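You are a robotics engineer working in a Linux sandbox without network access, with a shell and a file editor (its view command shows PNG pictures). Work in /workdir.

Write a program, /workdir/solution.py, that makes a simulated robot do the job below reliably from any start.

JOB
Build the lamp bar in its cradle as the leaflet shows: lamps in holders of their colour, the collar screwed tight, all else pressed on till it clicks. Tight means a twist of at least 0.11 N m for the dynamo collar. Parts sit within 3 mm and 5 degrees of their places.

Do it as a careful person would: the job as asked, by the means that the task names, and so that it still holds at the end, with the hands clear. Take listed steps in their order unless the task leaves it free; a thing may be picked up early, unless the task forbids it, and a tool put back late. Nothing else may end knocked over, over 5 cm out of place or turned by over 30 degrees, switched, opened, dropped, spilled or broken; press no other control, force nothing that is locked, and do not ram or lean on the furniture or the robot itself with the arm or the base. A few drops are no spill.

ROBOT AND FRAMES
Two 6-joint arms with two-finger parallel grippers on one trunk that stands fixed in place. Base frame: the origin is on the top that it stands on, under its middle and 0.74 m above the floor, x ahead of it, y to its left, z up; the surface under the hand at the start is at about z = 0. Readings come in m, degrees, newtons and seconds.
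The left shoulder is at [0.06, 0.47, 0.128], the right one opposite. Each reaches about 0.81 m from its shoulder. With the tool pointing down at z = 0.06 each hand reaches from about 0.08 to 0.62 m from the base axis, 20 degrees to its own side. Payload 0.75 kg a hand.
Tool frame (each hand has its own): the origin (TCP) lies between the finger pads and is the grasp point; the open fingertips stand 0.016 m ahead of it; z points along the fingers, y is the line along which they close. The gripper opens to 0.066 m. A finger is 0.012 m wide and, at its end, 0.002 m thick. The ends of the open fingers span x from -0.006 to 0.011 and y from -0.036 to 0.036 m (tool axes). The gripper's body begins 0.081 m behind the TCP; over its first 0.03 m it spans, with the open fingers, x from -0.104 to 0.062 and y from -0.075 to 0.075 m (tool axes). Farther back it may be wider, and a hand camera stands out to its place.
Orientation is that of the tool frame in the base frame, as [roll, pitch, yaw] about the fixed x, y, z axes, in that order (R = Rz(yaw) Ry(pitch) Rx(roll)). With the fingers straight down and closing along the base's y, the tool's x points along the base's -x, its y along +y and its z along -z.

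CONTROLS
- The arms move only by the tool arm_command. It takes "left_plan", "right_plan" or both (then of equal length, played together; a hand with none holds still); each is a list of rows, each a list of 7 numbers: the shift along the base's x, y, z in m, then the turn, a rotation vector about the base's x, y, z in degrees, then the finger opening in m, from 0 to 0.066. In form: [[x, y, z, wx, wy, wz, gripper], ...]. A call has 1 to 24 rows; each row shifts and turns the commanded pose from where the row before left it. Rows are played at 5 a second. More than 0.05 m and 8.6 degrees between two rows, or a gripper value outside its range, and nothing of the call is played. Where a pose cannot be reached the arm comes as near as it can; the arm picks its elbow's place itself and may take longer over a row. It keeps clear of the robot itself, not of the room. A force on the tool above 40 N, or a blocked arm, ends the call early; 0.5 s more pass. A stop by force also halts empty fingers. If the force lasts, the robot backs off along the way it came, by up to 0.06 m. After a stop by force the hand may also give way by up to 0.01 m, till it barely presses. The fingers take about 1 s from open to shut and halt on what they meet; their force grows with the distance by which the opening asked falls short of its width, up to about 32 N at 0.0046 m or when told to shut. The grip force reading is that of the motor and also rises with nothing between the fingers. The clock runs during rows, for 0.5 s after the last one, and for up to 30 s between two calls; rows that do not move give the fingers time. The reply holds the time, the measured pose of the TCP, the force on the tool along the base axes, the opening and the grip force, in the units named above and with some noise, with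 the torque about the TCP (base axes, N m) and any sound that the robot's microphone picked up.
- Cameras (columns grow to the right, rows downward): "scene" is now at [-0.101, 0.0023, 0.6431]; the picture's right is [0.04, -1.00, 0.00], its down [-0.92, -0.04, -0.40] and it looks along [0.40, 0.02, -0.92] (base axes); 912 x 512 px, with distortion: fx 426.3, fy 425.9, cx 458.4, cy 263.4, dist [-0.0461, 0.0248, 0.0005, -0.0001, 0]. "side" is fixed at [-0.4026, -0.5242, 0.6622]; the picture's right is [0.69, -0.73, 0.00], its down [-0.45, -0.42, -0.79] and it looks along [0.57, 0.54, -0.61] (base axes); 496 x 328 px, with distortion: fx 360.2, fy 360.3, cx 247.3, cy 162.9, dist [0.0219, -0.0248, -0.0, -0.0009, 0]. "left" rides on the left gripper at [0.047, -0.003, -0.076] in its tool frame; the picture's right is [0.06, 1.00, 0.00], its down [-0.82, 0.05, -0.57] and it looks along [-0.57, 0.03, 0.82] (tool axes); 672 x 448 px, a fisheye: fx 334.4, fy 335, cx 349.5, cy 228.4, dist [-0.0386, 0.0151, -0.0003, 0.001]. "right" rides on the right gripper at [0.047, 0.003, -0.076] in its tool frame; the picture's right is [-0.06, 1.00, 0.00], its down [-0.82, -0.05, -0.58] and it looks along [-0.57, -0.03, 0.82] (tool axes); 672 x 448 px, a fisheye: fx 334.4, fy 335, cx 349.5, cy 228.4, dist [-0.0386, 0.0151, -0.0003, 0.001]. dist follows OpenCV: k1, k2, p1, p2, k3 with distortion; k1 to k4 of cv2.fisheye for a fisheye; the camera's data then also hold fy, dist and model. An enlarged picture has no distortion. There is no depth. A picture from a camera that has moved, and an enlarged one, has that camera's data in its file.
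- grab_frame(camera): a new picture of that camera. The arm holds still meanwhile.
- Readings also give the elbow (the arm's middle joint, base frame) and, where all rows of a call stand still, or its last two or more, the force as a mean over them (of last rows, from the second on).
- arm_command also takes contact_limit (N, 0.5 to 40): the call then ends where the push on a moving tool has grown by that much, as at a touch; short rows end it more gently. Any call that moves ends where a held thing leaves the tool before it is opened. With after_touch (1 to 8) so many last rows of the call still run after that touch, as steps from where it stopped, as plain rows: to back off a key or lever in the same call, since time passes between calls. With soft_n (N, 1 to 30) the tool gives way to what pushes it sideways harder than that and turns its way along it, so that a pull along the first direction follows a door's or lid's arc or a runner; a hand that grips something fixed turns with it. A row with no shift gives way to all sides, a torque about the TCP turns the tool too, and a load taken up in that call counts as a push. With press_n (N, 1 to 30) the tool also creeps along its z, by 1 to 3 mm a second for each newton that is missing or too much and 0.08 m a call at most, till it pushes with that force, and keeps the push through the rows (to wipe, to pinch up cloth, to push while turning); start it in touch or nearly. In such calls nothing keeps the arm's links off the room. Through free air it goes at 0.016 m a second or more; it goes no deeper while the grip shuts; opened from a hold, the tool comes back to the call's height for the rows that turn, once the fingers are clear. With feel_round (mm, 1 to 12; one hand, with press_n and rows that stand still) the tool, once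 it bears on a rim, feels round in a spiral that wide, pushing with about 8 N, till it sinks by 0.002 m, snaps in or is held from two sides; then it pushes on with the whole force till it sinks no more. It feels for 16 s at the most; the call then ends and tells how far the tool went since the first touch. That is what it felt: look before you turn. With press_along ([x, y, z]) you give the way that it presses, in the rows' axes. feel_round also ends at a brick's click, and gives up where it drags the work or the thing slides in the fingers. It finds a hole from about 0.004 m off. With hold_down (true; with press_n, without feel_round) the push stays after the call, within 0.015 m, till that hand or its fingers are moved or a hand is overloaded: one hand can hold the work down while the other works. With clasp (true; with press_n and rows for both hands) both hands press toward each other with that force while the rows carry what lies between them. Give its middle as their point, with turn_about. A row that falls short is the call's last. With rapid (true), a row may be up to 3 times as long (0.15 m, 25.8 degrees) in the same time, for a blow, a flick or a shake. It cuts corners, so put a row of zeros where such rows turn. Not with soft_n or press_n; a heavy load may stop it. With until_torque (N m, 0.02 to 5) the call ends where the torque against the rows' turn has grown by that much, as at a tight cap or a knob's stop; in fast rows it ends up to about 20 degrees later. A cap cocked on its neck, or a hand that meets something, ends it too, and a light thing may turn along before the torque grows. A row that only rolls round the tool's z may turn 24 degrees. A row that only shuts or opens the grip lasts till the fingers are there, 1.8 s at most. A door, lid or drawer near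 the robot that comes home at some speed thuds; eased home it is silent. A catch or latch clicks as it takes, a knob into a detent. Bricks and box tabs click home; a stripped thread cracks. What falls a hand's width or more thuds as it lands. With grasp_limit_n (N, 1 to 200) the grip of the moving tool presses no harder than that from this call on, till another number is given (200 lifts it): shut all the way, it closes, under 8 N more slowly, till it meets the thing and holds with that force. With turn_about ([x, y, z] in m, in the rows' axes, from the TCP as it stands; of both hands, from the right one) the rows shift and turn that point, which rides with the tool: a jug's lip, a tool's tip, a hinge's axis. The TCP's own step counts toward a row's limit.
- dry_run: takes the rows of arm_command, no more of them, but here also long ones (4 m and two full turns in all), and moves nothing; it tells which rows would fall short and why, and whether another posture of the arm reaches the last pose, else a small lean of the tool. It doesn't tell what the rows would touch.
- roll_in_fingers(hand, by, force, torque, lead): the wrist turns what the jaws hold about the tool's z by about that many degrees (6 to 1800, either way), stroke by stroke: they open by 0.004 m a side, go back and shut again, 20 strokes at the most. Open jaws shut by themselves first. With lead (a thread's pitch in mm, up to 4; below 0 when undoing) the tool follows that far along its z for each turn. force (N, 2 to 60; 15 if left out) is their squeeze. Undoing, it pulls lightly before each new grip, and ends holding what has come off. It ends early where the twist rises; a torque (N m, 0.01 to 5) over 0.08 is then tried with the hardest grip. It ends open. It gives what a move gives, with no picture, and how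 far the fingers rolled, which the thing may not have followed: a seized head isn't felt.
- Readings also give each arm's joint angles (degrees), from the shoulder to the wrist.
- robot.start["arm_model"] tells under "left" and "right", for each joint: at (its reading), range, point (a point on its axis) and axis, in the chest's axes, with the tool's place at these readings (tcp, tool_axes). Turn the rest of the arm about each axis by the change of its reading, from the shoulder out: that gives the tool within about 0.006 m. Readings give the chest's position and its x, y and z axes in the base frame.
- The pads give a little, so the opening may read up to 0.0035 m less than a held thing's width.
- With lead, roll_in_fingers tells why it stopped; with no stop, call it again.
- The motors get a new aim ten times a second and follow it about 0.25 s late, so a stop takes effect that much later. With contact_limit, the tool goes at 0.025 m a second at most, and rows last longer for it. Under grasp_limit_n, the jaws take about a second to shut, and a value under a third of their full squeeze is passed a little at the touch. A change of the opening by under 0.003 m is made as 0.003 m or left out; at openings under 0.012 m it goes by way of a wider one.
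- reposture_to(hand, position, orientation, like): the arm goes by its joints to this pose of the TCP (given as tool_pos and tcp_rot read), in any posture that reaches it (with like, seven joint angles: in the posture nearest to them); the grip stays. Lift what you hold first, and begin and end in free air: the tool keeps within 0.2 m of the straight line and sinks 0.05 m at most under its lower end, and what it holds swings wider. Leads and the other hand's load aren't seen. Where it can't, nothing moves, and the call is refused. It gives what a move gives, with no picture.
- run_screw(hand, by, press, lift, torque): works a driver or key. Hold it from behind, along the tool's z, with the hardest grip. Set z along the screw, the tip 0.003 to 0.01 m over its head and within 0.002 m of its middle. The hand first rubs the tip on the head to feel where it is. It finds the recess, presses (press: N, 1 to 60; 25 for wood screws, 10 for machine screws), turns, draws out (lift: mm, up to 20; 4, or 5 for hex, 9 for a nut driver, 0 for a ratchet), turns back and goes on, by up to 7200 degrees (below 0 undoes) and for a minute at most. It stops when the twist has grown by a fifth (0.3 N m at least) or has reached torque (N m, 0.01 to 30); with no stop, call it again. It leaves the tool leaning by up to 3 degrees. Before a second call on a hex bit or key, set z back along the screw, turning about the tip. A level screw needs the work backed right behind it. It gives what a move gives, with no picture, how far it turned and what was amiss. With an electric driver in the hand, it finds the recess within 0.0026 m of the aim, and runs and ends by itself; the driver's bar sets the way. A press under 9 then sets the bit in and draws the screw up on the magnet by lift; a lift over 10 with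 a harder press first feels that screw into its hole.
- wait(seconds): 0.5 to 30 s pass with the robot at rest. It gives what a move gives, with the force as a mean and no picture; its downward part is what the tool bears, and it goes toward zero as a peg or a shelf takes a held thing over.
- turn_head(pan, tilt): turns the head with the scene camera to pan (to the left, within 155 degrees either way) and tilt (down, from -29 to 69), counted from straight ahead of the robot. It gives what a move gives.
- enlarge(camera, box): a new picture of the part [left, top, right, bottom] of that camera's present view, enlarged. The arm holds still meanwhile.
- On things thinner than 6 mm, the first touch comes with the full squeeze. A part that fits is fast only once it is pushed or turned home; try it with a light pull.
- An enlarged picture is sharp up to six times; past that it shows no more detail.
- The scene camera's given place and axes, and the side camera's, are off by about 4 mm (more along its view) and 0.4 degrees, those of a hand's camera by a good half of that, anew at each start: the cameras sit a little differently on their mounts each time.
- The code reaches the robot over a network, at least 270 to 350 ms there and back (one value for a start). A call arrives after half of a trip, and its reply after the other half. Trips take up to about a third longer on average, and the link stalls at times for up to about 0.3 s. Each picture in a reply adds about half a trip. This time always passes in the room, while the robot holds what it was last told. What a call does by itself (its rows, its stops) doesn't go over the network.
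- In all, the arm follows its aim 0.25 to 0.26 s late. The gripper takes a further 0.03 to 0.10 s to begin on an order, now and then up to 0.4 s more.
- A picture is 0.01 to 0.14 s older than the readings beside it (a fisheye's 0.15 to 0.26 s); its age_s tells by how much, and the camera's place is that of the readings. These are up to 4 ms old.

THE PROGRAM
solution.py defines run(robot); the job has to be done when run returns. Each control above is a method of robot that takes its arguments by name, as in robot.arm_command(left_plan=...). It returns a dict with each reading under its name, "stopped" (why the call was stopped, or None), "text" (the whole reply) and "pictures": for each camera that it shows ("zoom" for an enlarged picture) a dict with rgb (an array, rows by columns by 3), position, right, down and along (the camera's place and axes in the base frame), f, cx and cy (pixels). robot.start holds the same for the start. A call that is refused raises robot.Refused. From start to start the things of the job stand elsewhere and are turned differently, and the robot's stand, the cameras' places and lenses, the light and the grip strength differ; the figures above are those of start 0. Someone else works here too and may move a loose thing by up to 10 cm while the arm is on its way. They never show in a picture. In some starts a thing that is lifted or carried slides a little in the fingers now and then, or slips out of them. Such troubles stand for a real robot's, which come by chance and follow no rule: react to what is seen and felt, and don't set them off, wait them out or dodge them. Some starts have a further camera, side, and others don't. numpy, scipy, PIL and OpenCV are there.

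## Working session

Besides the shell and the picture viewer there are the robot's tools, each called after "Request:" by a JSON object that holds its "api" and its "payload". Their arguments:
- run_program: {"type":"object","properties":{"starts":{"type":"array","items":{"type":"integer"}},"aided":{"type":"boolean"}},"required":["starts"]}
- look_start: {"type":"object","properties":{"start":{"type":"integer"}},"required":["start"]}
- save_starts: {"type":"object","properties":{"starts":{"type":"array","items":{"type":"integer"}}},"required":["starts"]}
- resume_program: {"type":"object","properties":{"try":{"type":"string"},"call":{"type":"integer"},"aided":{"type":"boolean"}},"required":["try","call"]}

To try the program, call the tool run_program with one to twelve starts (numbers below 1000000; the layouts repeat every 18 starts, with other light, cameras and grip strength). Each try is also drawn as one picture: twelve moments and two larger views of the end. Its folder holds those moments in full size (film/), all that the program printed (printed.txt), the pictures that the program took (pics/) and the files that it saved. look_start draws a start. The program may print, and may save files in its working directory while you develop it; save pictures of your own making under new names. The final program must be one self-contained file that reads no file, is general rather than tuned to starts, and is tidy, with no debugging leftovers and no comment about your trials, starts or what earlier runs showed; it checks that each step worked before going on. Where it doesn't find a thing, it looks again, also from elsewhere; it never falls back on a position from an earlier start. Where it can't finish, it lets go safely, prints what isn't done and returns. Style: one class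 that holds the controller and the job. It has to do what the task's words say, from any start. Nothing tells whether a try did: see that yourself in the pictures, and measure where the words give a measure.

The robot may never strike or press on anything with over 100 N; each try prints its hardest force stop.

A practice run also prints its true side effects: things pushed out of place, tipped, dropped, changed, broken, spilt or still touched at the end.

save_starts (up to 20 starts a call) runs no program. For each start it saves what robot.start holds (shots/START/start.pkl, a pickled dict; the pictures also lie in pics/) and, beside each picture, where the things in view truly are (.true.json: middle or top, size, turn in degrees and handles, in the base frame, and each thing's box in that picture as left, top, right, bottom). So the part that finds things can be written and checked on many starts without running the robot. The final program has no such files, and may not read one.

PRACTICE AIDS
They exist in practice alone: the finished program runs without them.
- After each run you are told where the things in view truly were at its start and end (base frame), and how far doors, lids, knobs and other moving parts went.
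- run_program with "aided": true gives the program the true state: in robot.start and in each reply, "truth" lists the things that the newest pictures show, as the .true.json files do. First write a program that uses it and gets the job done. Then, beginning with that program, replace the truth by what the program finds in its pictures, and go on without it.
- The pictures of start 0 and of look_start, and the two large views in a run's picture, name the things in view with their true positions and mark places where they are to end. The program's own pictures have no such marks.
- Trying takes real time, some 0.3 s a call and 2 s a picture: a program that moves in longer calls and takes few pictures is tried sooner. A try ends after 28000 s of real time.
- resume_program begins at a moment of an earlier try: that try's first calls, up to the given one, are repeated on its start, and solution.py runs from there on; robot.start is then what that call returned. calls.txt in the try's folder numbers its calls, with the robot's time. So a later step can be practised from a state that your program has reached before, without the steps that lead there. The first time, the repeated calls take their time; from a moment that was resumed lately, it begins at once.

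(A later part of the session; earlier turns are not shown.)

Request:
{"api": "run_program", "payload": {"starts": [0], "aided": true}}

```text
start 0: the program ran to its end; ended at 6 s after 8 calls; force stops 0; side effects: none; picture: runs/002_start0/film.png
truly, at the start (base frame, m): dynamo middle [0.286, -0.333, 0.012], turned -116.0 degrees; dynamo collar middle [0.322, -0.232, 0.021], turned 105.0 degrees; blinker block middle [0.218, -0.125, 0.012], turned 50.0 degrees; red lamp middle [0.377, -0.019, 0.007], turned -158.0 degrees; green lamp middle [0.383, 0.028, 0.007], turned -51.0 degrees; yellow lamp middle [0.305, 0.321, 0.013], turned 18.0 degrees; yellow lamp middle [0.379, 0.221, 0.007], turned 155.0 degrees; green lamp middle [0.319, 0.383, 0.007], turned -101.0 degrees; red lamp middle [0.239, 0.114, 0.007], turned -145.0 degrees; lamp lens middle [0.378, 0.094, 0.012], turned -107.0 degrees; lamp lens middle [0.144, 0.267, 0.012], turned 90.0 degrees; lamp lens middle [0.239, 0.441, 0.012], turned -38.0 degrees; lamp lens middle [0.256, 0.374, 0.012], turned -89.0 degrees; lamp lens middle [0.368, 0.437, 0.012], turned -124.0 degrees; lamp lens middle [0.23, 0.203, 0.012], turned 125.0 degrees; propeller middle [0.047, -0.3, 0.008], turned -71.0 degrees
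truly, at the end (base frame, m): dynamo middle [0.286, -0.333, 0.012], turned -116.0 degrees; dynamo collar middle [0.322, -0.232, 0.021], turned 105.0 degrees; blinker block middle [0.218, -0.125, 0.012], turned 50.0 degrees; red lamp middle [0.377, -0.019, 0.007], turned -158.0 degrees; green lamp middle [0.383, 0.028, 0.007], turned -51.0 degrees; yellow lamp middle [0.305, 0.321, 0.013], turned 18.0 degrees; yellow lamp middle [0.379, 0.221, 0.007], turned 155.0 degrees; green lamp middle [0.319, 0.383, 0.007], turned -101.0 degrees; red lamp middle [0.239, 0.114, 0.007], turned -145.0 degrees; lamp lens middle [0.378, 0.094, 0.012], turned -107.0 degrees; lamp lens middle [0.144, 0.267, 0.012], turned 90.0 degrees; lamp lens middle [0.239, 0.441, 0.012], turned -38.0 degrees; lamp lens middle [0.256, 0.374, 0.012], turned -89.0 degrees; lamp lens middle [0.368, 0.437, 0.012], turned -124.0 degrees; lamp lens middle [0.23, 0.203, 0.012], turned 125.0 degrees; propeller middle [0.047, -0.3, 0.008], turned -71.0 degrees
-1.000e-04,  6.702e-01]), 'right': array([-9.e-04, -1.e+00,  0.e+00]), 'down': array([-7.063e-01,  7.000e-04, -7.079e-01]), 'along': array([ 7.079e-01, -7.000e-04, -7.063e-01]), 'f': 2413.7, 'cx': 76.3, 'cy': 532.8, 'age_s': 0.02}
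[{'name': 'dynamo', 'centre': [0.286, -0.333, 0.012], 'size': [0.024, 0.024, 0.071], 'yaw': -116.0, 'tilt': 90, 'foot_top_z': [0.0, 0.024]}, {'name': 'dynamo collar', 'centre': [0.322, -0.232, 0.021], 'size': [0.038, 0.038, 0.043], 'yaw': 105.0, 'tilt': 0, 'foot_top_z': [0.0, 0.043]}, {'name': 'blinker block', 'centre': [0.218, -0.125, 0.012], 'size': [0.018, 0.014, 0.027], 'yaw': 50.0, 'tilt': 103, 'foot_top_z': [0.0, 0.023]}, {'name': 'red lamp', 'centre': [0.377, -0.019, 0.007], 'size': [0.014, 0.014, 0.03], 'yaw': -158.0, 'tilt': 90, 'foot_top_z': [0.0, 0.014]}, {'name': 'green lamp', 'centre': [0.383, 0.028, 0.007], 'size': [0.014, 0.014, 0.03], 'yaw': -51.0, 'tilt': 90, 'foot_top_z': [0.0, 0.014]}, {'name': 'yellow lamp', 'centre': [0.305, 0.321, 0.013], 'size': [0.014, 0.014, 0.03], 'yaw': 18.0, 'tilt': 90, 'foot_top_z': [0.006, 0.021]}, {'name': 'yellow lamp', 'centre': [0.379, 0.221, 0.007], 'size': [0.014, 0.014, 0.03], 'yaw': 155.0, 'tilt': 90, 'foot_top_z': [0.0, 0.014]}, {'name': 'green lamp', 'centre': [0.319, 0.383, 0.007], 'size': [0.014, 0.014, 0.03], 'yaw': -101.0, 'tilt': 90, 'foot_top_z': [0.0, 0.014]}, {'name': 'red lamp', 'centre': [0.239, 0.114, 0.007], 'size': [0.014, 0.014, 0.03], 'yaw': -145.0, 'tilt': 90, 'foot_top_z': [-0.002, 0.016]}, {'name': 'lamp lens', 'centre': [0.378, 0.094, 0.012], 'size': [0.024, 0.024, 0.034], 'yaw': -107.0, 'tilt': 90, 'foot_top_z': [0.0, 0.024]}, {'name': 'lamp lens', 'centre': [0.144, 0.267, 0.012], 'size': [0.024, 0.024, 0.034], 'yaw': 90.0, 'tilt': 90, 'foot_top_z': [0.0, 0.024]}, {'name': 'lamp lens', 'centre': [0.239, 0.441, 0.012], 'size': [0.024, 0.024, 0.034], 'yaw': -38.0, 'tilt': 90, 'foot_top_z': [0.0, 0.024]}, {'name': 'lamp lens', 'centre': [0.256, 0.374, 0.012], 'size': [0.024, 0.024, 0.034], 'yaw': -89.0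, 'tilt': 90, 'foot_top_z': [0.0, 0.024]}, {'name': 'lamp lens', 'centre': [0.368, 0.437, 0.012], 'size': [0.024, 0.024, 0.034], 'yaw': -124.0, 'tilt': 90, 'foot_top_z': [0.0, 0.024]}, {'name': 'lamp lens', 'centre': [0.23, 0.203, 0.012], 'size': [0.024, 0.024, 0.034], 'yaw': 125.0, 'tilt': 90, 'foot_top_z': [0.0, 0.024]}, {'name': 'propeller', 'centre': [0.047, -0.3, 0.008], 'size': [0.133, 0.119, 0.016], 'yaw': -71.0, 'tilt': 0, 'foot_top_z': [0.0, 0.016]}]
```

```bash
cd /workdir; ls -R runs | head -60; cut -c1-900 runs/002_start0/printed.txt | head -120; cat runs/002_start0/calls.txt
```

```text
runs:
002_start0

runs/002_start0:
calls.txt
film
film.png
pics
printed.txt
solution.py

runs/002_start0/film:
00_0s.png
01_0s.png
02_0s.png
03_4s.png
04_4s.png
05_4s.png
06_4s.png
07_4s.png
08_4s.png
09_6s.png
10_6s.png
11_6s.png

runs/002_start0/pics:
000_left.json
000_left.png
000_right.json
000_right.png
000_scene.json
000_scene.png
000_side.json
000_side.png
003_scene.json
003_scene.png
004_zoom.json
004_zoom.png
005_zoom.json
005_zoom.png
006_zoom.json
006_zoom.png
007_zoom.json
007_zoom.png
008_zoom.json
008_zoom.png
[{'name': 'dynamo', 'centre': [0.286, -0.333, 0.012], 'size': [0.024, 0.024, 0.071], 'yaw': -116.0, 'tilt': 90, 'foot_top_z': [0.0, 0.024]}, {'name': 'dynamo collar', 'centre': [0.322, -0.232, 0.021], 'size': [0.038, 0.038, 0.043], 'yaw': 105.0, 'tilt': 0, 'foot_top_z': [0.0, 0.043]}, {'name': 'blinker block', 'centre': [0.218, -0.125, 0.012], 'size': [0.018, 0.014, 0.027], 'yaw': 50.0, 'tilt': 103, 'foot_top_z': [0.0, 0.023]}, {'name': 'red lamp', 'centre': [0.377, -0.019, 0.007], 'size': [0.014, 0.014, 0.03], 'yaw': -158.0, 'tilt': 90, 'foot_top_z': [0.0, 0.014]}, {'name': 'green lamp', 'centre': [0.383, 0.028, 0.007], 'size': [0.014, 0.014, 0.03], 'yaw':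 -51.0, 'tilt': 90, 'foot_top_z': [0.0, 0.014]}, {'name': 'yellow lamp', 'centre': [0.305, 0.321, 0.013], 'size': [0.014, 0.014, 0.03], 'yaw': 18.0, 'tilt': 90, 'foot_top_z': [0.006, 0.021]}, {'name': 'yellow lamp', 'centre': [0.379, 0
['Refused', 'start']
clock: 1.9
left_tool_pos: [0.2591, 0.3936, 0.2207]
left_tcp_rot: [179.9, -0.2, 179.8]
left_force: [2.3, -1.7, 2.3]
left_wrist_torque: [-0.07, -0.05, 0.08]
left_gripper_width: 0.0659
left_grip_force: 0.1
left_joint angles: [21.0, -27.5, 0.0, 117.7, 0.0, 90.1, 20.8]
left_elbow: [-0.02, 0.501, 0.4217]
right_tool_pos: [0.2783, -0.3351, 0.2234]
right_tcp_rot: [-179.8, -0.5, -179.6]
right_force: [2.8, 2.0, 1.7]
right_wrist_torque: [0.08, -0.03, -0.08]
right_gripper_width: 0.0659
right_grip_force: 0.0
right_joint angles: [31.6, -19.0, 0.0, 110.5, 0.1, 89.1, 31.2]
right_elbow: [0.025, -0.4922, 0.4311]
left joints allow a turn about the tool's z of: [190.0, -150.0]
right joints allow a turn about the tool's z of: [140.0, -200.0]
chest position: [0.0001, -0.0001, 0.1279]
chest axes: [[1.0, 0.0, 0.0], [0.0, 1.0, 0.0], [0.0, 0.0, 1.0]]
head pan, tilt: [2.3, 66.7]
dict_keys(['stopped', 'text', 'clock', 'left_tool_pos', 'left_tcp_rot', 'left_force', 'left_wrist_torque', 'left_gripper_width', 'left_grip_force', 'left_joint angles', 'left_elbow', 'right_tool_pos', 'right_tcp_rot', 'right_force', 'right_wrist_torque', 'right_gripper_width', 'right_grip_force', 'right_joint angles', 'right_elbow', "left joints allow a turn about the tool's z of", "right joints allow a turn about the tool's z of", 'chest position', 'chest axes', 'head pan, tilt', 'truth', 'pictures'])
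dict_keys([])
clock: 3.5
left_tool_pos: [0.2584, 0.394, 0.2205]
left_tcp_rot: [179.8, -0.3, 179.8]
left_force: [2.8, -2.7, 1.4]
left_wrist_torque: [-0.05, -0.03, 0.05]
left_gripper_width: 0.0659
left_grip_force: 0.1
left_joint angles: [21.0, -27.6, 0.0, 117.9, 0.0, 90.1, 20.7]
left_elbow: [-0.021, 0.5009, 0.421]
right_tool_pos: [0.2772, -0.3361, 0.2233]
right_tcp_rot: [-179.8, -0.6, -179.5]
right_force: [2.4, 3.1, 1.7]
right_wrist_torque: [-0.03, 0.0, -0.12]
right_gripper_width: 0.0659
right_grip_force: 0.1
right_joint angles: [31.6, -19.2, 0.0, 110.7, 0.1, 89.2, 31.0]
right_elbow: [0.0241, -0.4921, 0.4309]
chest position: [0.0001, -0.0001, 0.1279]
chest axes: [[1.0, 0.0, 0.0], [0.0, 1.0, 0.0], [0.0, 0.0, 1.0]]
head pan, tilt: [-0.1, 44.9]
dict_keys([])
taken
{'position': array([-7.780e-02, -1.000e-04,  6.702e-01]), 'right': array([-9.e-04, -1.e+00,  0.e+00]), 'down': array([-7.063e-01,  7.000e-04, -7.079e-01]), 'along': array([ 7.079e-01, -7.000e-04, -7.063e-01]), 'f': 426.3, 'cx': 458.4, 'cy': 263.4, 'fy': 425.9, 'dist': array([-0.0461,  0.0248,  0.0005, -0.0001,  0.    ]), 'model': 'radial', 'age_s': 0.032}
2.53 times; it has an f, cx and cy of its own
(514, 912, 3) {'position': array([-7.780e-02, -1.000e-04,  6.702e-01]), 'right': array([-9.e-04, -1.e+00,  0.e+00]), 'down': array([-7.063e-01,  7.000e-04, -7.079e-01]), 'along': array([ 7.079e-01, -7.000e-04, -7.063e-01]), 'f': 1079.2, 'cx': 451.7, 'cy': 522.3, 'age_s': 0.014}
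5.59 times; it has an f, cx and cy of its own
(514, 912, 3) {'position': array([-7.780e-02, -1.000e-04,  6.702e-01]), 'right': array([-9.e-04, -1.e+00,  0.e+00]), 'down': array([-7.063e-01,  7.000e-04, -7.079e-01]), 'along': array([ 7.079e-01, -7.000e-04, -7.063e-01]), 'f': 2384.8, 'cx': 814.4, 'cy': 981.7, 'age_s': 0.027}
5.59 times; it has an f, cx and cy of its own
(514, 912, 3) {'position': array([-7.780e-02, -1.000e-04,  6.702e-01]), 'right': array([-9.e-04, -1.e+00,  0.e+00]), 'down': array([-7.063e-01,  7.000e-04, -7.079e-01]), 'along': array([ 7.079e-01, -7.000e-04, -7.063e-01]), 'f': 2382.7, 'cx': 79.5, 'cy': 981.3, 'age_s': 0.015}
5.66 times; it has an f, cx and cy of its own
(514, 912, 3) {'position': array([-7.780e-02, -1.000e-04,  6.702e-01]), 'right': array([-9.e-04, -1.e+00,  0.e+00]), 'down': array([-7.063e-01,  7.000e-04, -7.079e-01]), 'along': array([ 7.079e-01, -7.000e-04, -7.063e-01]), 'f': 2413.7, 'cx': 817.1, 'cy': 532.8, 'age_s': 0.021}
5.66 times; it has an f, cx and cy of its own
(514, 912, 3) {'position': array([-7.780e-02, -1.000e-04,  6.702e-01]), 'right': array([-9.e-04, -1.e+00,  0.e+00]), 'down': array([-7.063e-01,  7.000e-04, -7.079e-01]), 'along': array([ 7.079e-01, -7.000e-04, -7.063e-01]), 'f': 2413.7, 'cx': 76.3, 'cy': 532.8, 'age_s': 0.02}
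[{'name': 'dynamo', 'centre': [0.286, -0.333, 0.012], 'size': [0.024, 0.024, 0.071], 'yaw': -116.0, 'tilt': 90, 'foot_top_z': [0.0, 0.024]}, {'name': 'dynamo collar', 'centre': [0.322, -0.232, 0.021], 'size': [0.038, 0.038, 0.043], 'yaw': 105.0, 'tilt': 0, 'foot_top_z': [0.0, 0.043]}, {'name': 'blinker block', 'centre': [0.218, -0.125, 0.012], 'size': [0.018, 0.014, 0.027], 'yaw': 50.0, 'tilt': 103, 'foot_top_z': [0.0, 0.023]}, {'name': 'red lamp', 'centre': [0.377, -0.019, 0.007], 'size': [0.014, 0.014, 0.03], 'yaw': -158.0, 'tilt': 90, 'foot_top_z': [0.0, 0.014]}, {'name': 'green lamp', 'centre': [0.383, 0.028, 0.007], 'size': [0.014, 0.014, 0.03], 'yaw': -51.0, 'tilt': 90, 'foot_top_z': [0.0, 0.014]}, {'name': 'yellow lamp', 'centre': [0.305, 0.321, 0.013], 'size': [0.014, 0.014, 0.03], 'yaw': 18.0, 'tilt': 90, 'foot_top_z': [0.006, 0.021]}, {'name': 'yellow lamp', 'centre': [0.379, 0
1 1.9 s arm_command
2 3.5 s turn_head
3 3.8 s grab_frame
4 4.2 s enlarge
5 4.8 s enlarge
6 5.3 s enlarge
7 5.7 s enlarge
8 6.2 s enlarge
```

View /workdir/runs/002_start0/film.png

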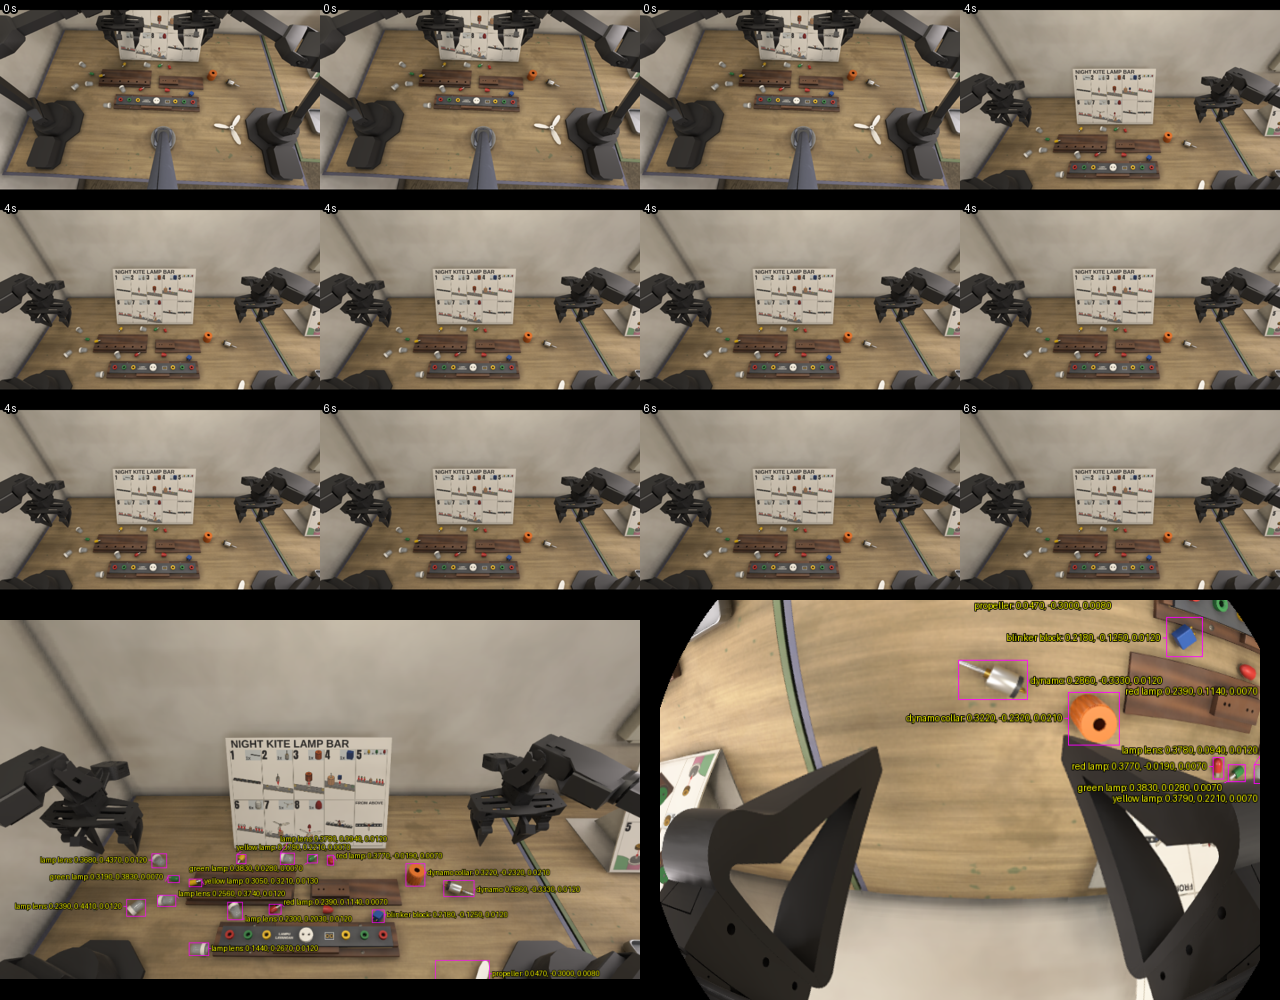

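```bash
cd /workdir; cat > solution.py <<'EOF'
import numpy as np, cv2, json
def proj(p, X):
    d=np.array(X)-p['position']; x=d@p['right']/(d@p['along']); y=d@p['down']/(d@p['along'])
    return p['cx']+p['f']*x, p['cy']+p['f']*y
def run(robot):
    r = robot.arm_command(left_plan=[[-0.01,0.04,0.0,0,0,0,0.066]]*6, right_plan=[[-0.01,-0.04,0.0,0,0,0,0.066]]*6)
    r = robot.turn_head(pan=0, tilt=45)
    for box in ([320,165,472,250],[420,165,572,250],[320,245,472,330],[420,245,572,330]):
        r = robot.enlarge(camera='scene', box=box)
    r = robot.turn_head(pan=0, tilt=62)
    r = robot.grab_frame(camera='scene')
    p = r['pictures']['scene']
    for X in ([0.16,0.13,0.02],[0.16,0.02,0.02],[0.16,-0.08,0.02],[0.28,0.2,0],[0.28,-0.03,0],[0.3,-0.28,0],[0.047,-0.3,0],[0.29,0.38,0]):
        u,v=proj(p,X)
        r = robot.enlarge(camera='scene', box=[int(u-76),int(v-43),int(u+76),int(v+43)])
        print(r['text'])
EOF
```

```text
(no output)
```

Request:
{"api": "run_program", "payload": {"starts": [0], "aided": true}}

```text
start 0: the program ran to its end; ended at 11 s after 16 calls; force stops 0; side effects: none; picture: runs/003_start0/film.png
truly, at the start (base frame, m): dynamo middle [0.286, -0.333, 0.012], turned -116.0 degrees; dynamo collar middle [0.322, -0.232, 0.021], turned 105.0 degrees; blinker block middle [0.218, -0.125, 0.012], turned 50.0 degrees; red lamp middle [0.377, -0.019, 0.007], turned -158.0 degrees; green lamp middle [0.383, 0.028, 0.007], turned -51.0 degrees; yellow lamp middle [0.305, 0.321, 0.013], turned 18.0 degrees; yellow lamp middle [0.379, 0.221, 0.007], turned 155.0 degrees; green lamp middle [0.319, 0.383, 0.007], turned -101.0 degrees; red lamp middle [0.239, 0.114, 0.007], turned -145.0 degrees; lamp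 lens middle [0.378, 0.094, 0.012], turned -107.0 degrees; lamp lens middle [0.144, 0.267, 0.012], turned 90.0 degrees; lamp lens middle [0.239, 0.441, 0.012], turned -38.0 degrees; lamp lens middle [0.256, 0.374, 0.012], turned -89.0 degrees; lamp lens middle [0.368, 0.437, 0.012], turned -124.0 degrees; lamp lens middle [0.23, 0.203, 0.012], turned 125.0 degrees; propeller middle [0.047, -0.3, 0.008], turned -71.0 degrees
truly, at the end (base frame, m): dynamo middle [0.286, -0.333, 0.012], turned -116.0 degrees; dynamo collar middle [0.322, -0.232, 0.021], turned 105.0 degrees; blinker block middle [0.218, -0.125, 0.012], turned 50.0 degrees; red lamp middle [0.377, -0.019, 0.007], turned -158.0 degrees; green lamp middle [0.383, 0.028, 0.007], turned -51.0 degrees; yellow lamp middle [0.305, 0.321, 0.013], turned 18.0 degrees; yellow lamp middle [0.379, 0.221, 0.007], turned 155.0 degrees; green lamp middle [0.319, 0.383, 0.007], turned -101.0 degrees; red lamp middle [0.239, 0.114, 0.007], turned -145.0 degrees; lamp lens middle [0.378, 0.094, 0.012], turned -107.0 degrees; lamp lens middle [0.144, 0.267, 0.012], turned 90.0 degrees; lamp lens middle [0.239, 0.441, 0.012], turned -38.0 degrees; lamp lens middle [0.256, 0.374, 0.012], turned -89.0 degrees; lamp lens middle [0.368, 0.437, 0.012], turned -124.0 degrees; lamp lens middle [0.23, 0.203, 0.012], turned 125.0 degrees; propeller middle [0.047, -0.3, 0.008], turned -71.0 degrees
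5.93 times; it has an f, cx and cy of its own
5.95 times; it has an f, cx and cy of its own
5.94 times; it has an f, cx and cy of its own
5.92 times; it has an f, cx and cy of its own
5.95 times; it has an f, cx and cy of its own
5.89 times; it has an f, cx and cy of its own
5.80 times; it has an f, cx and cy of its own
5.83 times; it has an f, cx and cy of its own
```

```bash
cd /workdir; python3 -c "
import cv2, numpy as np, glob
f=sorted(glob.glob('runs/003_start0/pics/*zoom.png'))
ims=[cv2.imread(x) for x in f]
g=lambda I:np.vstack([np.hstack([I[0],I[1]]),np.hstack([I[2],I[3]])])
cv2.imwrite('/tmp/a.png',g(ims[:4]));cv2.imwrite('/tmp/b.png',g(ims[4:8]));cv2.imwrite('/tmp/c.png',g(ims[8:12]))
"
```

```text
(no output)
```

View /tmp/a.png

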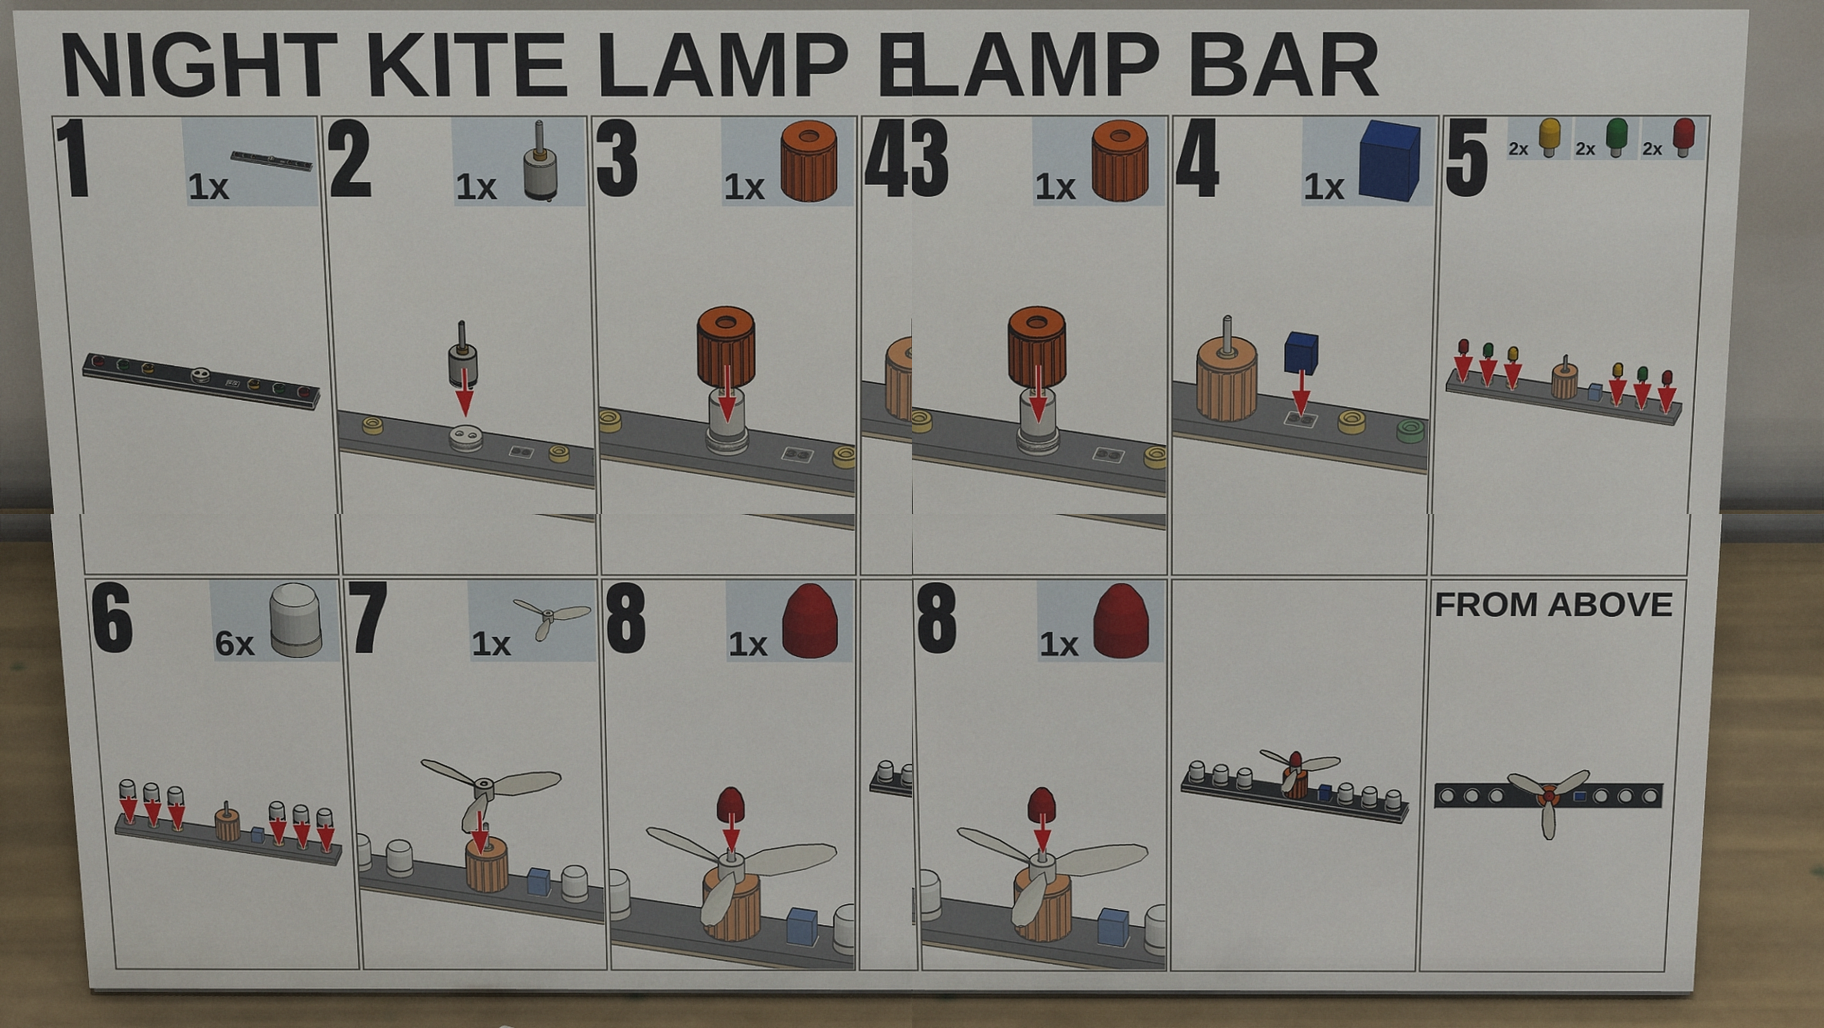

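View /tmp/b.png

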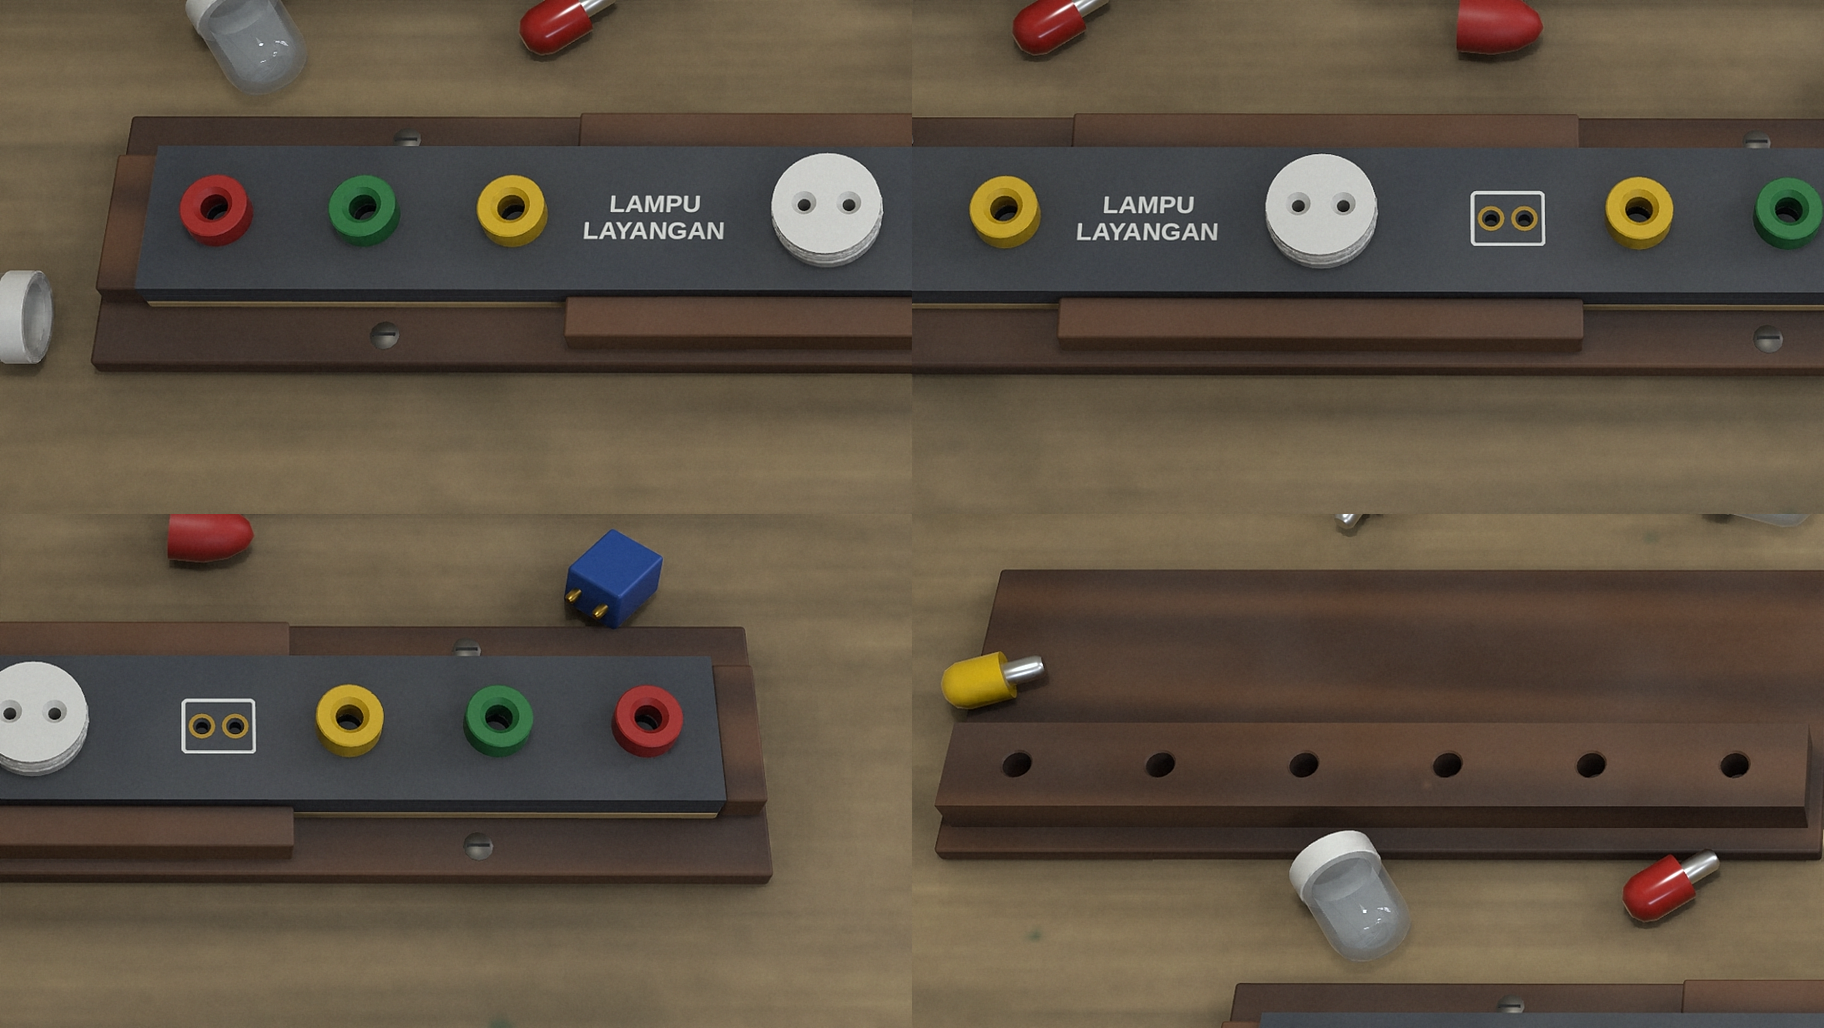

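View /tmp/c.png

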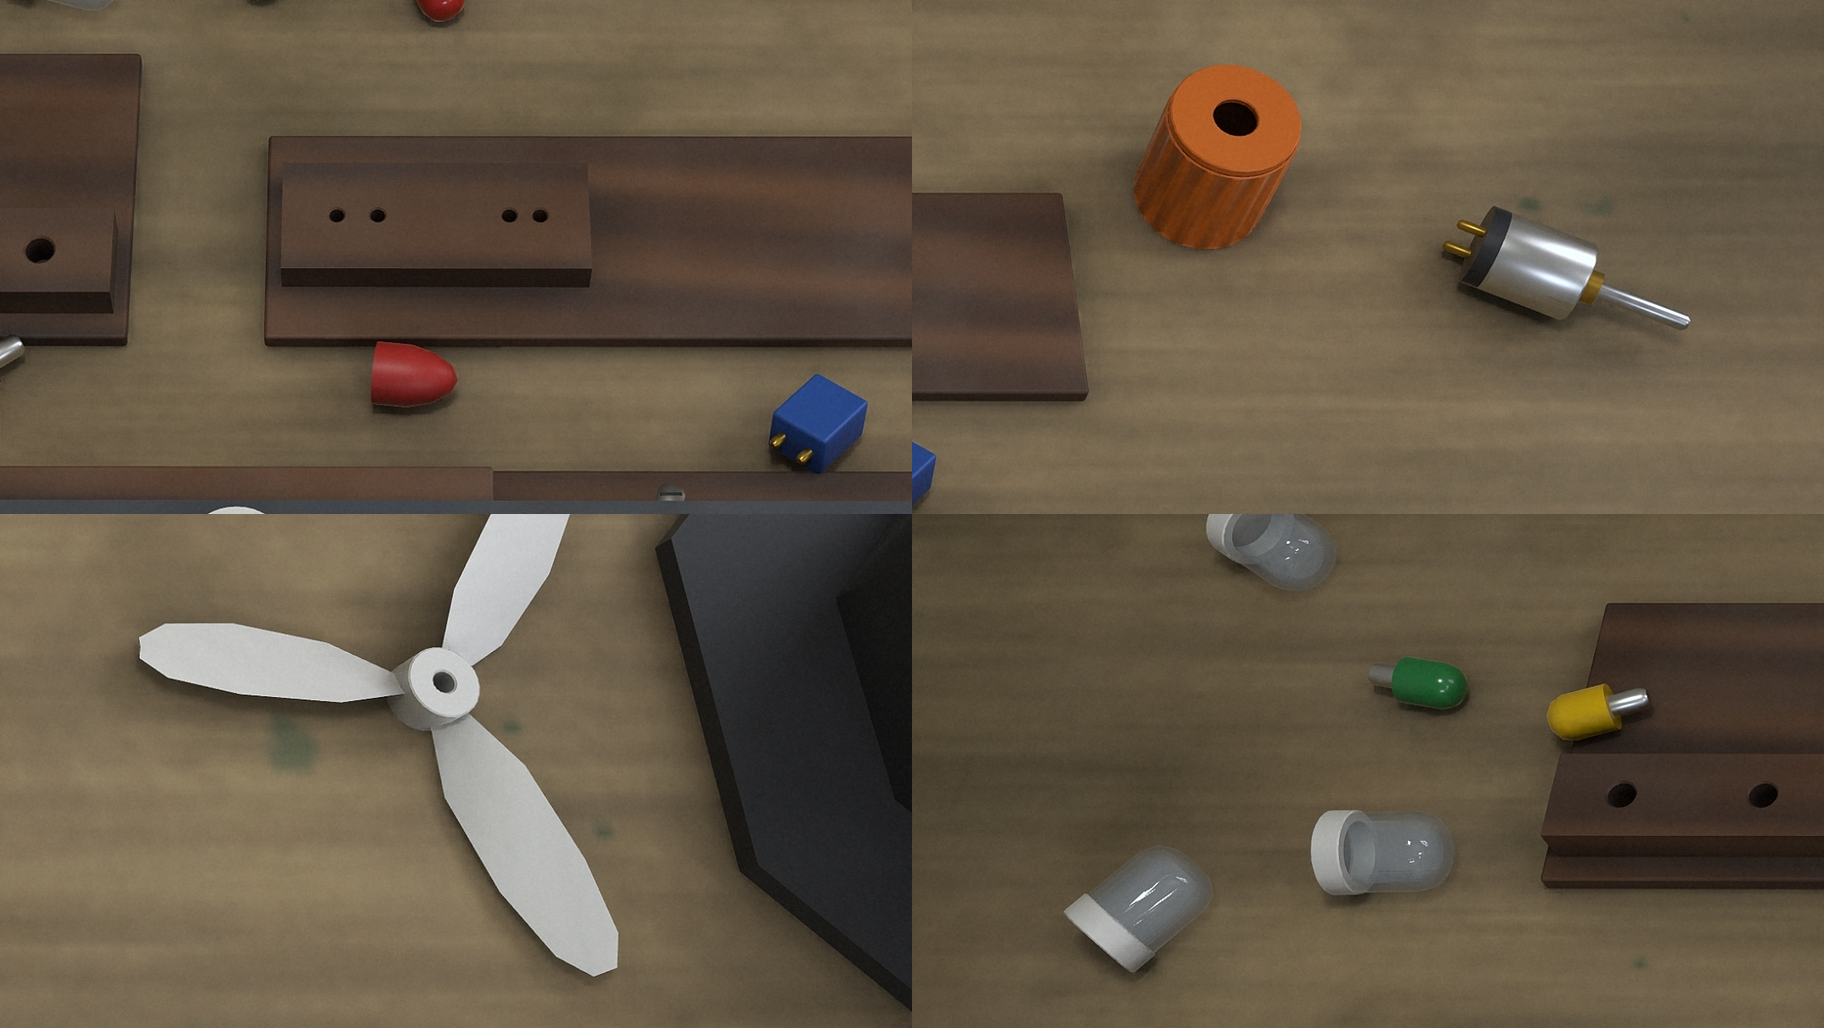

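```bash
cd /workdir; python3 -c "
import json,pickle,collections,numpy as np
D=collections.defaultdict(list)
for s in range(18):
    T=json.load(open(f'shots/{s}/pics/000_scene.true.json'))['things']
    d=pickle.load(open(f'shots/{s}/start.pkl','rb'))
    p=d['pictures']['scene']
    print(s,len(T),np.round(p['position'],3),p['f'],d['head pan, tilt'],d['left_tool_pos'],d['right_tool_pos'], 'side' in d['pictures'], d['pictures']['left']['f'],d['arm_model']['left']['point'][0])
    for t in T: D[t['name'] if 'lamp' not in t['name'] or 'lens' in t['name'] else 'lamp'].append((s,t['centre'],t['yaw'],t['tilt']))
for k,v in D.items():
    c=np.array([x[1] for x in v]); print(k,len(v),c.min(0),c.max(0))
    print('  ',sorted(collections.Counter((round(x[1][2]*1000),x[3]) for x in v).items()))
for k in ('dynamo','blinker block'):
    print(k,[(x[0],x[1][:2],x[2],x[3]) for x in D[k]])
"
cat > solution.py <<'EOF'
import numpy as np, cv2, json, os, sys
from scipy.spatial.transform import Rotation as Rot
def proj(p, X):
    d=np.array(X)-p['position']; x=d@p['right']/(d@p['along']); y=d@p['down']/(d@p['along'])
    return p['cx']+p['f']*x, p['cy']+p['f']*y
def run(robot):
    print(os.getcwd(), os.listdir('.'), os.path.exists('/workdir/shots'), os.cpu_count())
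    r = robot.arm_command(left_plan=[[-0.01,0.04,0.0,0,0,0,0.066]]*6, right_plan=[[0,0,0.0,0,0,0,0.066]]*6)
    r = robot.turn_head(pan=0, tilt=55)
    p = robot.grab_frame(camera='scene')['pictures']['scene']
    def shot(pos,R,g):
        r=robot.reposture_to(hand='right',position=list(pos),orientation=list(Rot.from_matrix(R).as_euler('xyz',degrees=True)))
        r=robot.arm_command(right_plan=[[0,0,0,0,0,0,g]]*3)
        print(r['right_tool_pos'],r['right_tcp_rot'],r['right_joint angles'],r['right_gripper_width'])
        u,v=proj(p,np.array(pos)-R[:,2]*0.09)
        robot.enlarge(camera='scene', box=[int(u-170),int(v-96),int(u+170),int(v+96)])
        u,v=proj(p,np.array(pos)-R[:,2]*0.025)
        robot.enlarge(camera='scene', box=[int(u-76),int(v-43),int(u+76),int(v+43)])
    pos=np.array([0.22,0.08,0.2])
    w=pos-p['position']; w/=np.linalg.norm(w)
    z=np.array([0,1.,0]); z-=w*(z@w); z/=np.linalg.norm(z)
    for x in (w, np.cross(w,z)):
        R=np.column_stack([x,np.cross(z,x),z])
        shot(pos,R,0.014)
        robot.grab_frame(camera='right')
EOF
```

```text
0 16 [-0.101  0.002  0.643] 426.3 [2.3, 66.7] [0.3164, 0.1568, 0.2185] [0.3368, -0.0981, 0.2175] True 334.4 [0.06, 0.47, -0.048]
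1 16 [-0.084  0.007  0.661] 393.6 [5.3, 51.5] [0.3243, 0.1397, 0.2179] [0.3192, -0.1507, 0.259] True 334.4 [0.06, 0.47, -0.048]
2 16 [-0.085 -0.016  0.661] 412.6 [-11.7, 51.4] [0.3444, 0.2361, 0.2191] [0.3487, -0.0447, 0.2165] True 334.4 [0.06, 0.47, -0.048]
3 16 [-0.089 -0.01   0.655] 388.0 [-7.9, 56.2] [0.3529, 0.2971, 0.2803] [0.3459, -0.0623, 0.2166] True 334.4 [0.06, 0.47, -0.048]
4 16 [-0.09   0.003  0.653] 345.0 [2.1, 57.6] [0.3802, 0.2277, 0.2187] [0.3322, -0.1151, 0.2175] True 334.4 [0.06, 0.47, -0.048]
5 16 [-0.099 -0.012  0.645] 429.0 [-11.1, 64.4] [0.3569, 0.217, 0.2183] [0.3308, -0.1194, 0.2181] True 334.4 [0.06, 0.47, -0.048]
6 16 [-0.104 -0.004  0.641] 335.9 [-3.5, 68.8] [0.2988, 0.191, 0.2922] [0.3435, -0.0726, 0.2163] True 334.4 [0.06, 0.47, -0.048]
7 16 [-0.1   -0.012  0.645] 373.1 [-11.8, 65.2] [0.3503, 0.2294, 0.2524] [0.2788, -0.0707, 0.2612] True 334.4 [0.06, 0.47, -0.048]
8 16 [-0.104 -0.001  0.641] 383.7 [-0.8, 68.8] [0.3268, 0.2612, 0.2593] [0.35, -0.038, 0.2169] True 334.4 [0.06, 0.47, -0.048]
9 16 [-0.086  0.007  0.659] 410.2 [5.0, 53.0] [0.3094, 0.2824, 0.3344] [0.2873, 0.0009, 0.2159] True 334.4 [0.06, 0.47, -0.048]
10 16 [-0.086 -0.002  0.658] 443.0 [-1.8, 54.0] [0.3246, 0.3031, 0.2829] [0.3462, -0.0598, 0.2165] True 334.4 [0.06, 0.47, -0.048]
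11 16 [-0.089 -0.004  0.655] 349.6 [-3.5, 56.4] [0.3125, 0.279, 0.3125] [0.3472, -0.0536, 0.2164] True 334.4 [0.06, 0.47, -0.048]
12 16 [-0.094 -0.009  0.65 ] 431.2 [-7.9, 60.9] [0.2881, 0.2061, 0.3125] [0.2771, -0.0758, 0.2542] True 334.4 [0.06, 0.47, -0.048]
13 16 [-0.096 -0.012  0.649] 416.1 [-10.6, 61.6] [0.3212, 0.1468, 0.2183] [0.3325, -0.1123, 0.2172] True 334.4 [0.06, 0.47, -0.048]
14 16 [-0.1    0.007  0.644] 374.6 [6.5, 65.9] [0.3105, 0.3369, 0.3064] [0.3501, -0.0284, 0.2163] True 334.4 [0.06, 0.47, -0.048]
15 16 [-0.099 -0.019  0.647] 379.8 [-17.7, 63.0] [0.3496, 0.0422, 0.2165] [0.2824, -0.2132, 0.3112] True 334.4 [0.06, 0.47, -0.048]
16 16 [-0.095  0.005  0.649] 392.0 [4.7, 61.5] [0.3042, 0.1801, 0.255] [0.3418, -0.0799, 0.217] True 334.4 [0.06, 0.47, -0.048]
17 16 [-0.099 -0.012  0.646] 413.7 [-11.4, 63.9] [0.3478, 0.2325, 0.2188] [0.2869, -0.0226, 0.2166] True 334.4 [0.06, 0.47, -0.048]
dynamo 18 [ 0.142 -0.34   0.012] [0.461 0.281 0.012]
   [((12, 90), 17), ((12, 103), 1)]
dynamo collar 18 [ 0.154 -0.256  0.021] [ 0.503 -0.043  0.027]
   [((21, 0), 10), ((24, 10), 1), ((25, 11), 1), ((25, 12), 2), ((26, 15), 1), ((27, 0), 3)]
blinker block 18 [ 0.153 -0.398  0.007] [ 0.442 -0.113  0.012]
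   [((7, 90), 16), ((9, 90), 1), ((12, 103), 1)]
lamp 108 [ 0.038 -0.213  0.007] [0.563 0.469 0.013]
   [((7, 90), 94), ((8, 98), 1), ((8, 99), 1), ((13, 90), 12)]
lamp lens 108 [ 0.029 -0.274  0.012] [0.555 0.441 0.018]
   [((12, 90), 86), ((13, 90), 6), ((15, 104), 2), ((15, 109), 1), ((18, 90), 13)]
propeller 18 [ 0.047 -0.439  0.008] [ 0.336 -0.181  0.008]
   [((8, 0), 18)]
dynamo [(0, [0.286, -0.333], -116.0, 90), (1, [0.306, -0.232], -177.0, 90), (2, [0.294, -0.191], -38.0, 90), (3, [0.166, -0.176], -5.0, 90), (4, [0.228, -0.049], -159.0, 90), (5, [0.37, 0.06], 73.0, 90), (6, [0.298, -0.121], -91.0, 90), (7, [0.461, -0.148], 136.0, 90), (8, [0.178, -0.064], -105.0, 90), (9, [0.445, -0.008], -11.0, 90), (10, [0.396, -0.137], -44.0, 103), (11, [0.318, 0.281], 53.0, 90), (12, [0.319, -0.111], 7.0, 90), (13, [0.316, -0.302], -46.0, 90), (14, [0.328, 0.012], 163.0, 90), (15, [0.142, -0.258], 89.0, 90), (16, [0.334, -0.34], -35.0, 90), (17, [0.327, 0.06], 72.0, 90)]
blinker block [(0, [0.218, -0.125], 50.0, 103), (1, [0.365, -0.398], -11.0, 90), (2, [0.313, -0.261], 104.0, 90), (3, [0.442, -0.216], 25.0, 90), (4, [0.222, -0.381], 121.0, 90), (5, [0.335, -0.113], 89.0, 90), (6, [0.19, -0.257], 90.0, 90), (7, [0.4, -0.218], 53.0, 90), (8, [0.194, -0.259], -61.0, 90), (9, [0.399, -0.314], 117.0, 90), (10, [0.411, -0.294], 72.0, 90), (11, [0.283, -0.26], 95.0, 90), (12, [0.419, -0.334], -113.0, 90), (13, [0.365, -0.389], 28.0, 90), (14, [0.434, -0.289], 113.0, 90), (15, [0.194, -0.355], -168.0, 90), (16, [0.397, -0.198], 92.0, 90), (17, [0.153, -0.241], -144.0, 90)]
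```

Request:
{"api": "run_program", "payload": {"starts": [0], "aided": true}}

```text
start 0: the program ran to its end; ended at 17 s after 13 calls; force stops 0; side effects: none; picture: runs/004_start0/film.png
truly, at the start (base frame, m): dynamo middle [0.286, -0.333, 0.012], turned -116.0 degrees; dynamo collar middle [0.322, -0.232, 0.021], turned 105.0 degrees; blinker block middle [0.218, -0.125, 0.012], turned 50.0 degrees; red lamp middle [0.377, -0.019, 0.007], turned -158.0 degrees; green lamp middle [0.383, 0.028, 0.007], turned -51.0 degrees; yellow lamp middle [0.305, 0.321, 0.013], turned 18.0 degrees; yellow lamp middle [0.379, 0.221, 0.007], turned 155.0 degrees; green lamp middle [0.319, 0.383, 0.007], turned -101.0 degrees; red lamp middle [0.239, 0.114, 0.007], turned -145.0 degrees; lamp lens middle [0.378, 0.094, 0.012], turned -107.0 degrees; lamp lens middle [0.144, 0.267, 0.012], turned 90.0 degrees; lamp lens middle [0.239, 0.441, 0.012], turned -38.0 degrees; lamp lens middle [0.256, 0.374, 0.012], turned -89.0 degrees; lamp lens middle [0.368, 0.437, 0.012], turned -124.0 degrees; lamp lens middle [0.23, 0.203, 0.012], turned 125.0 degrees; propeller middle [0.047, -0.3, 0.008], turned -71.0 degrees
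truly, at the end (base frame, m): dynamo middle [0.286, -0.333, 0.012], turned -116.0 degrees; dynamo collar middle [0.322, -0.232, 0.021], turned 105.0 degrees; blinker block middle [0.218, -0.125, 0.012], turned 50.0 degrees; red lamp middle [0.377, -0.019, 0.007], turned -158.0 degrees; green lamp middle [0.383, 0.028, 0.007], turned -51.0 degrees; yellow lamp middle [0.305, 0.321, 0.013], turned 18.0 degrees; yellow lamp middle [0.379, 0.221, 0.007], turned 155.0 degrees; green lamp middle [0.319, 0.383, 0.007], turned -101.0 degrees; red lamp middle [0.239, 0.114, 0.007], turned -145.0 degrees; lamp lens middle [0.378, 0.094, 0.012], turned -107.0 degrees; lamp lens middle [0.144, 0.267, 0.012], turned 90.0 degrees; lamp lens middle [0.239, 0.441, 0.012], turned -38.0 degrees; lamp lens middle [0.256, 0.374, 0.012], turned -89.0 degrees; lamp lens middle [0.368, 0.437, 0.012], turned -124.0 degrees; lamp lens middle [0.23, 0.203, 0.012], turned 125.0 degrees; propeller middle [0.047, -0.3, 0.008], turned -71.0 degrees
/workdir/runs/004_start0 ['.link', 'solution.py', 'printed.txt', 'pics'] True 2
[0.2226, 0.0796, 0.1926] [-79.3, 55.6, 13.2] [63.2, 23.9, 0.0, 109.5, -37.8, -56.9, -7.4] 0.0137
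[0.2212, 0.0793, 0.1906] [-83.2, -33.4, 0.7] [63.3, 24.0, 0.0, 109.7, -38.0, -56.8, -97.1] 0.0137
```

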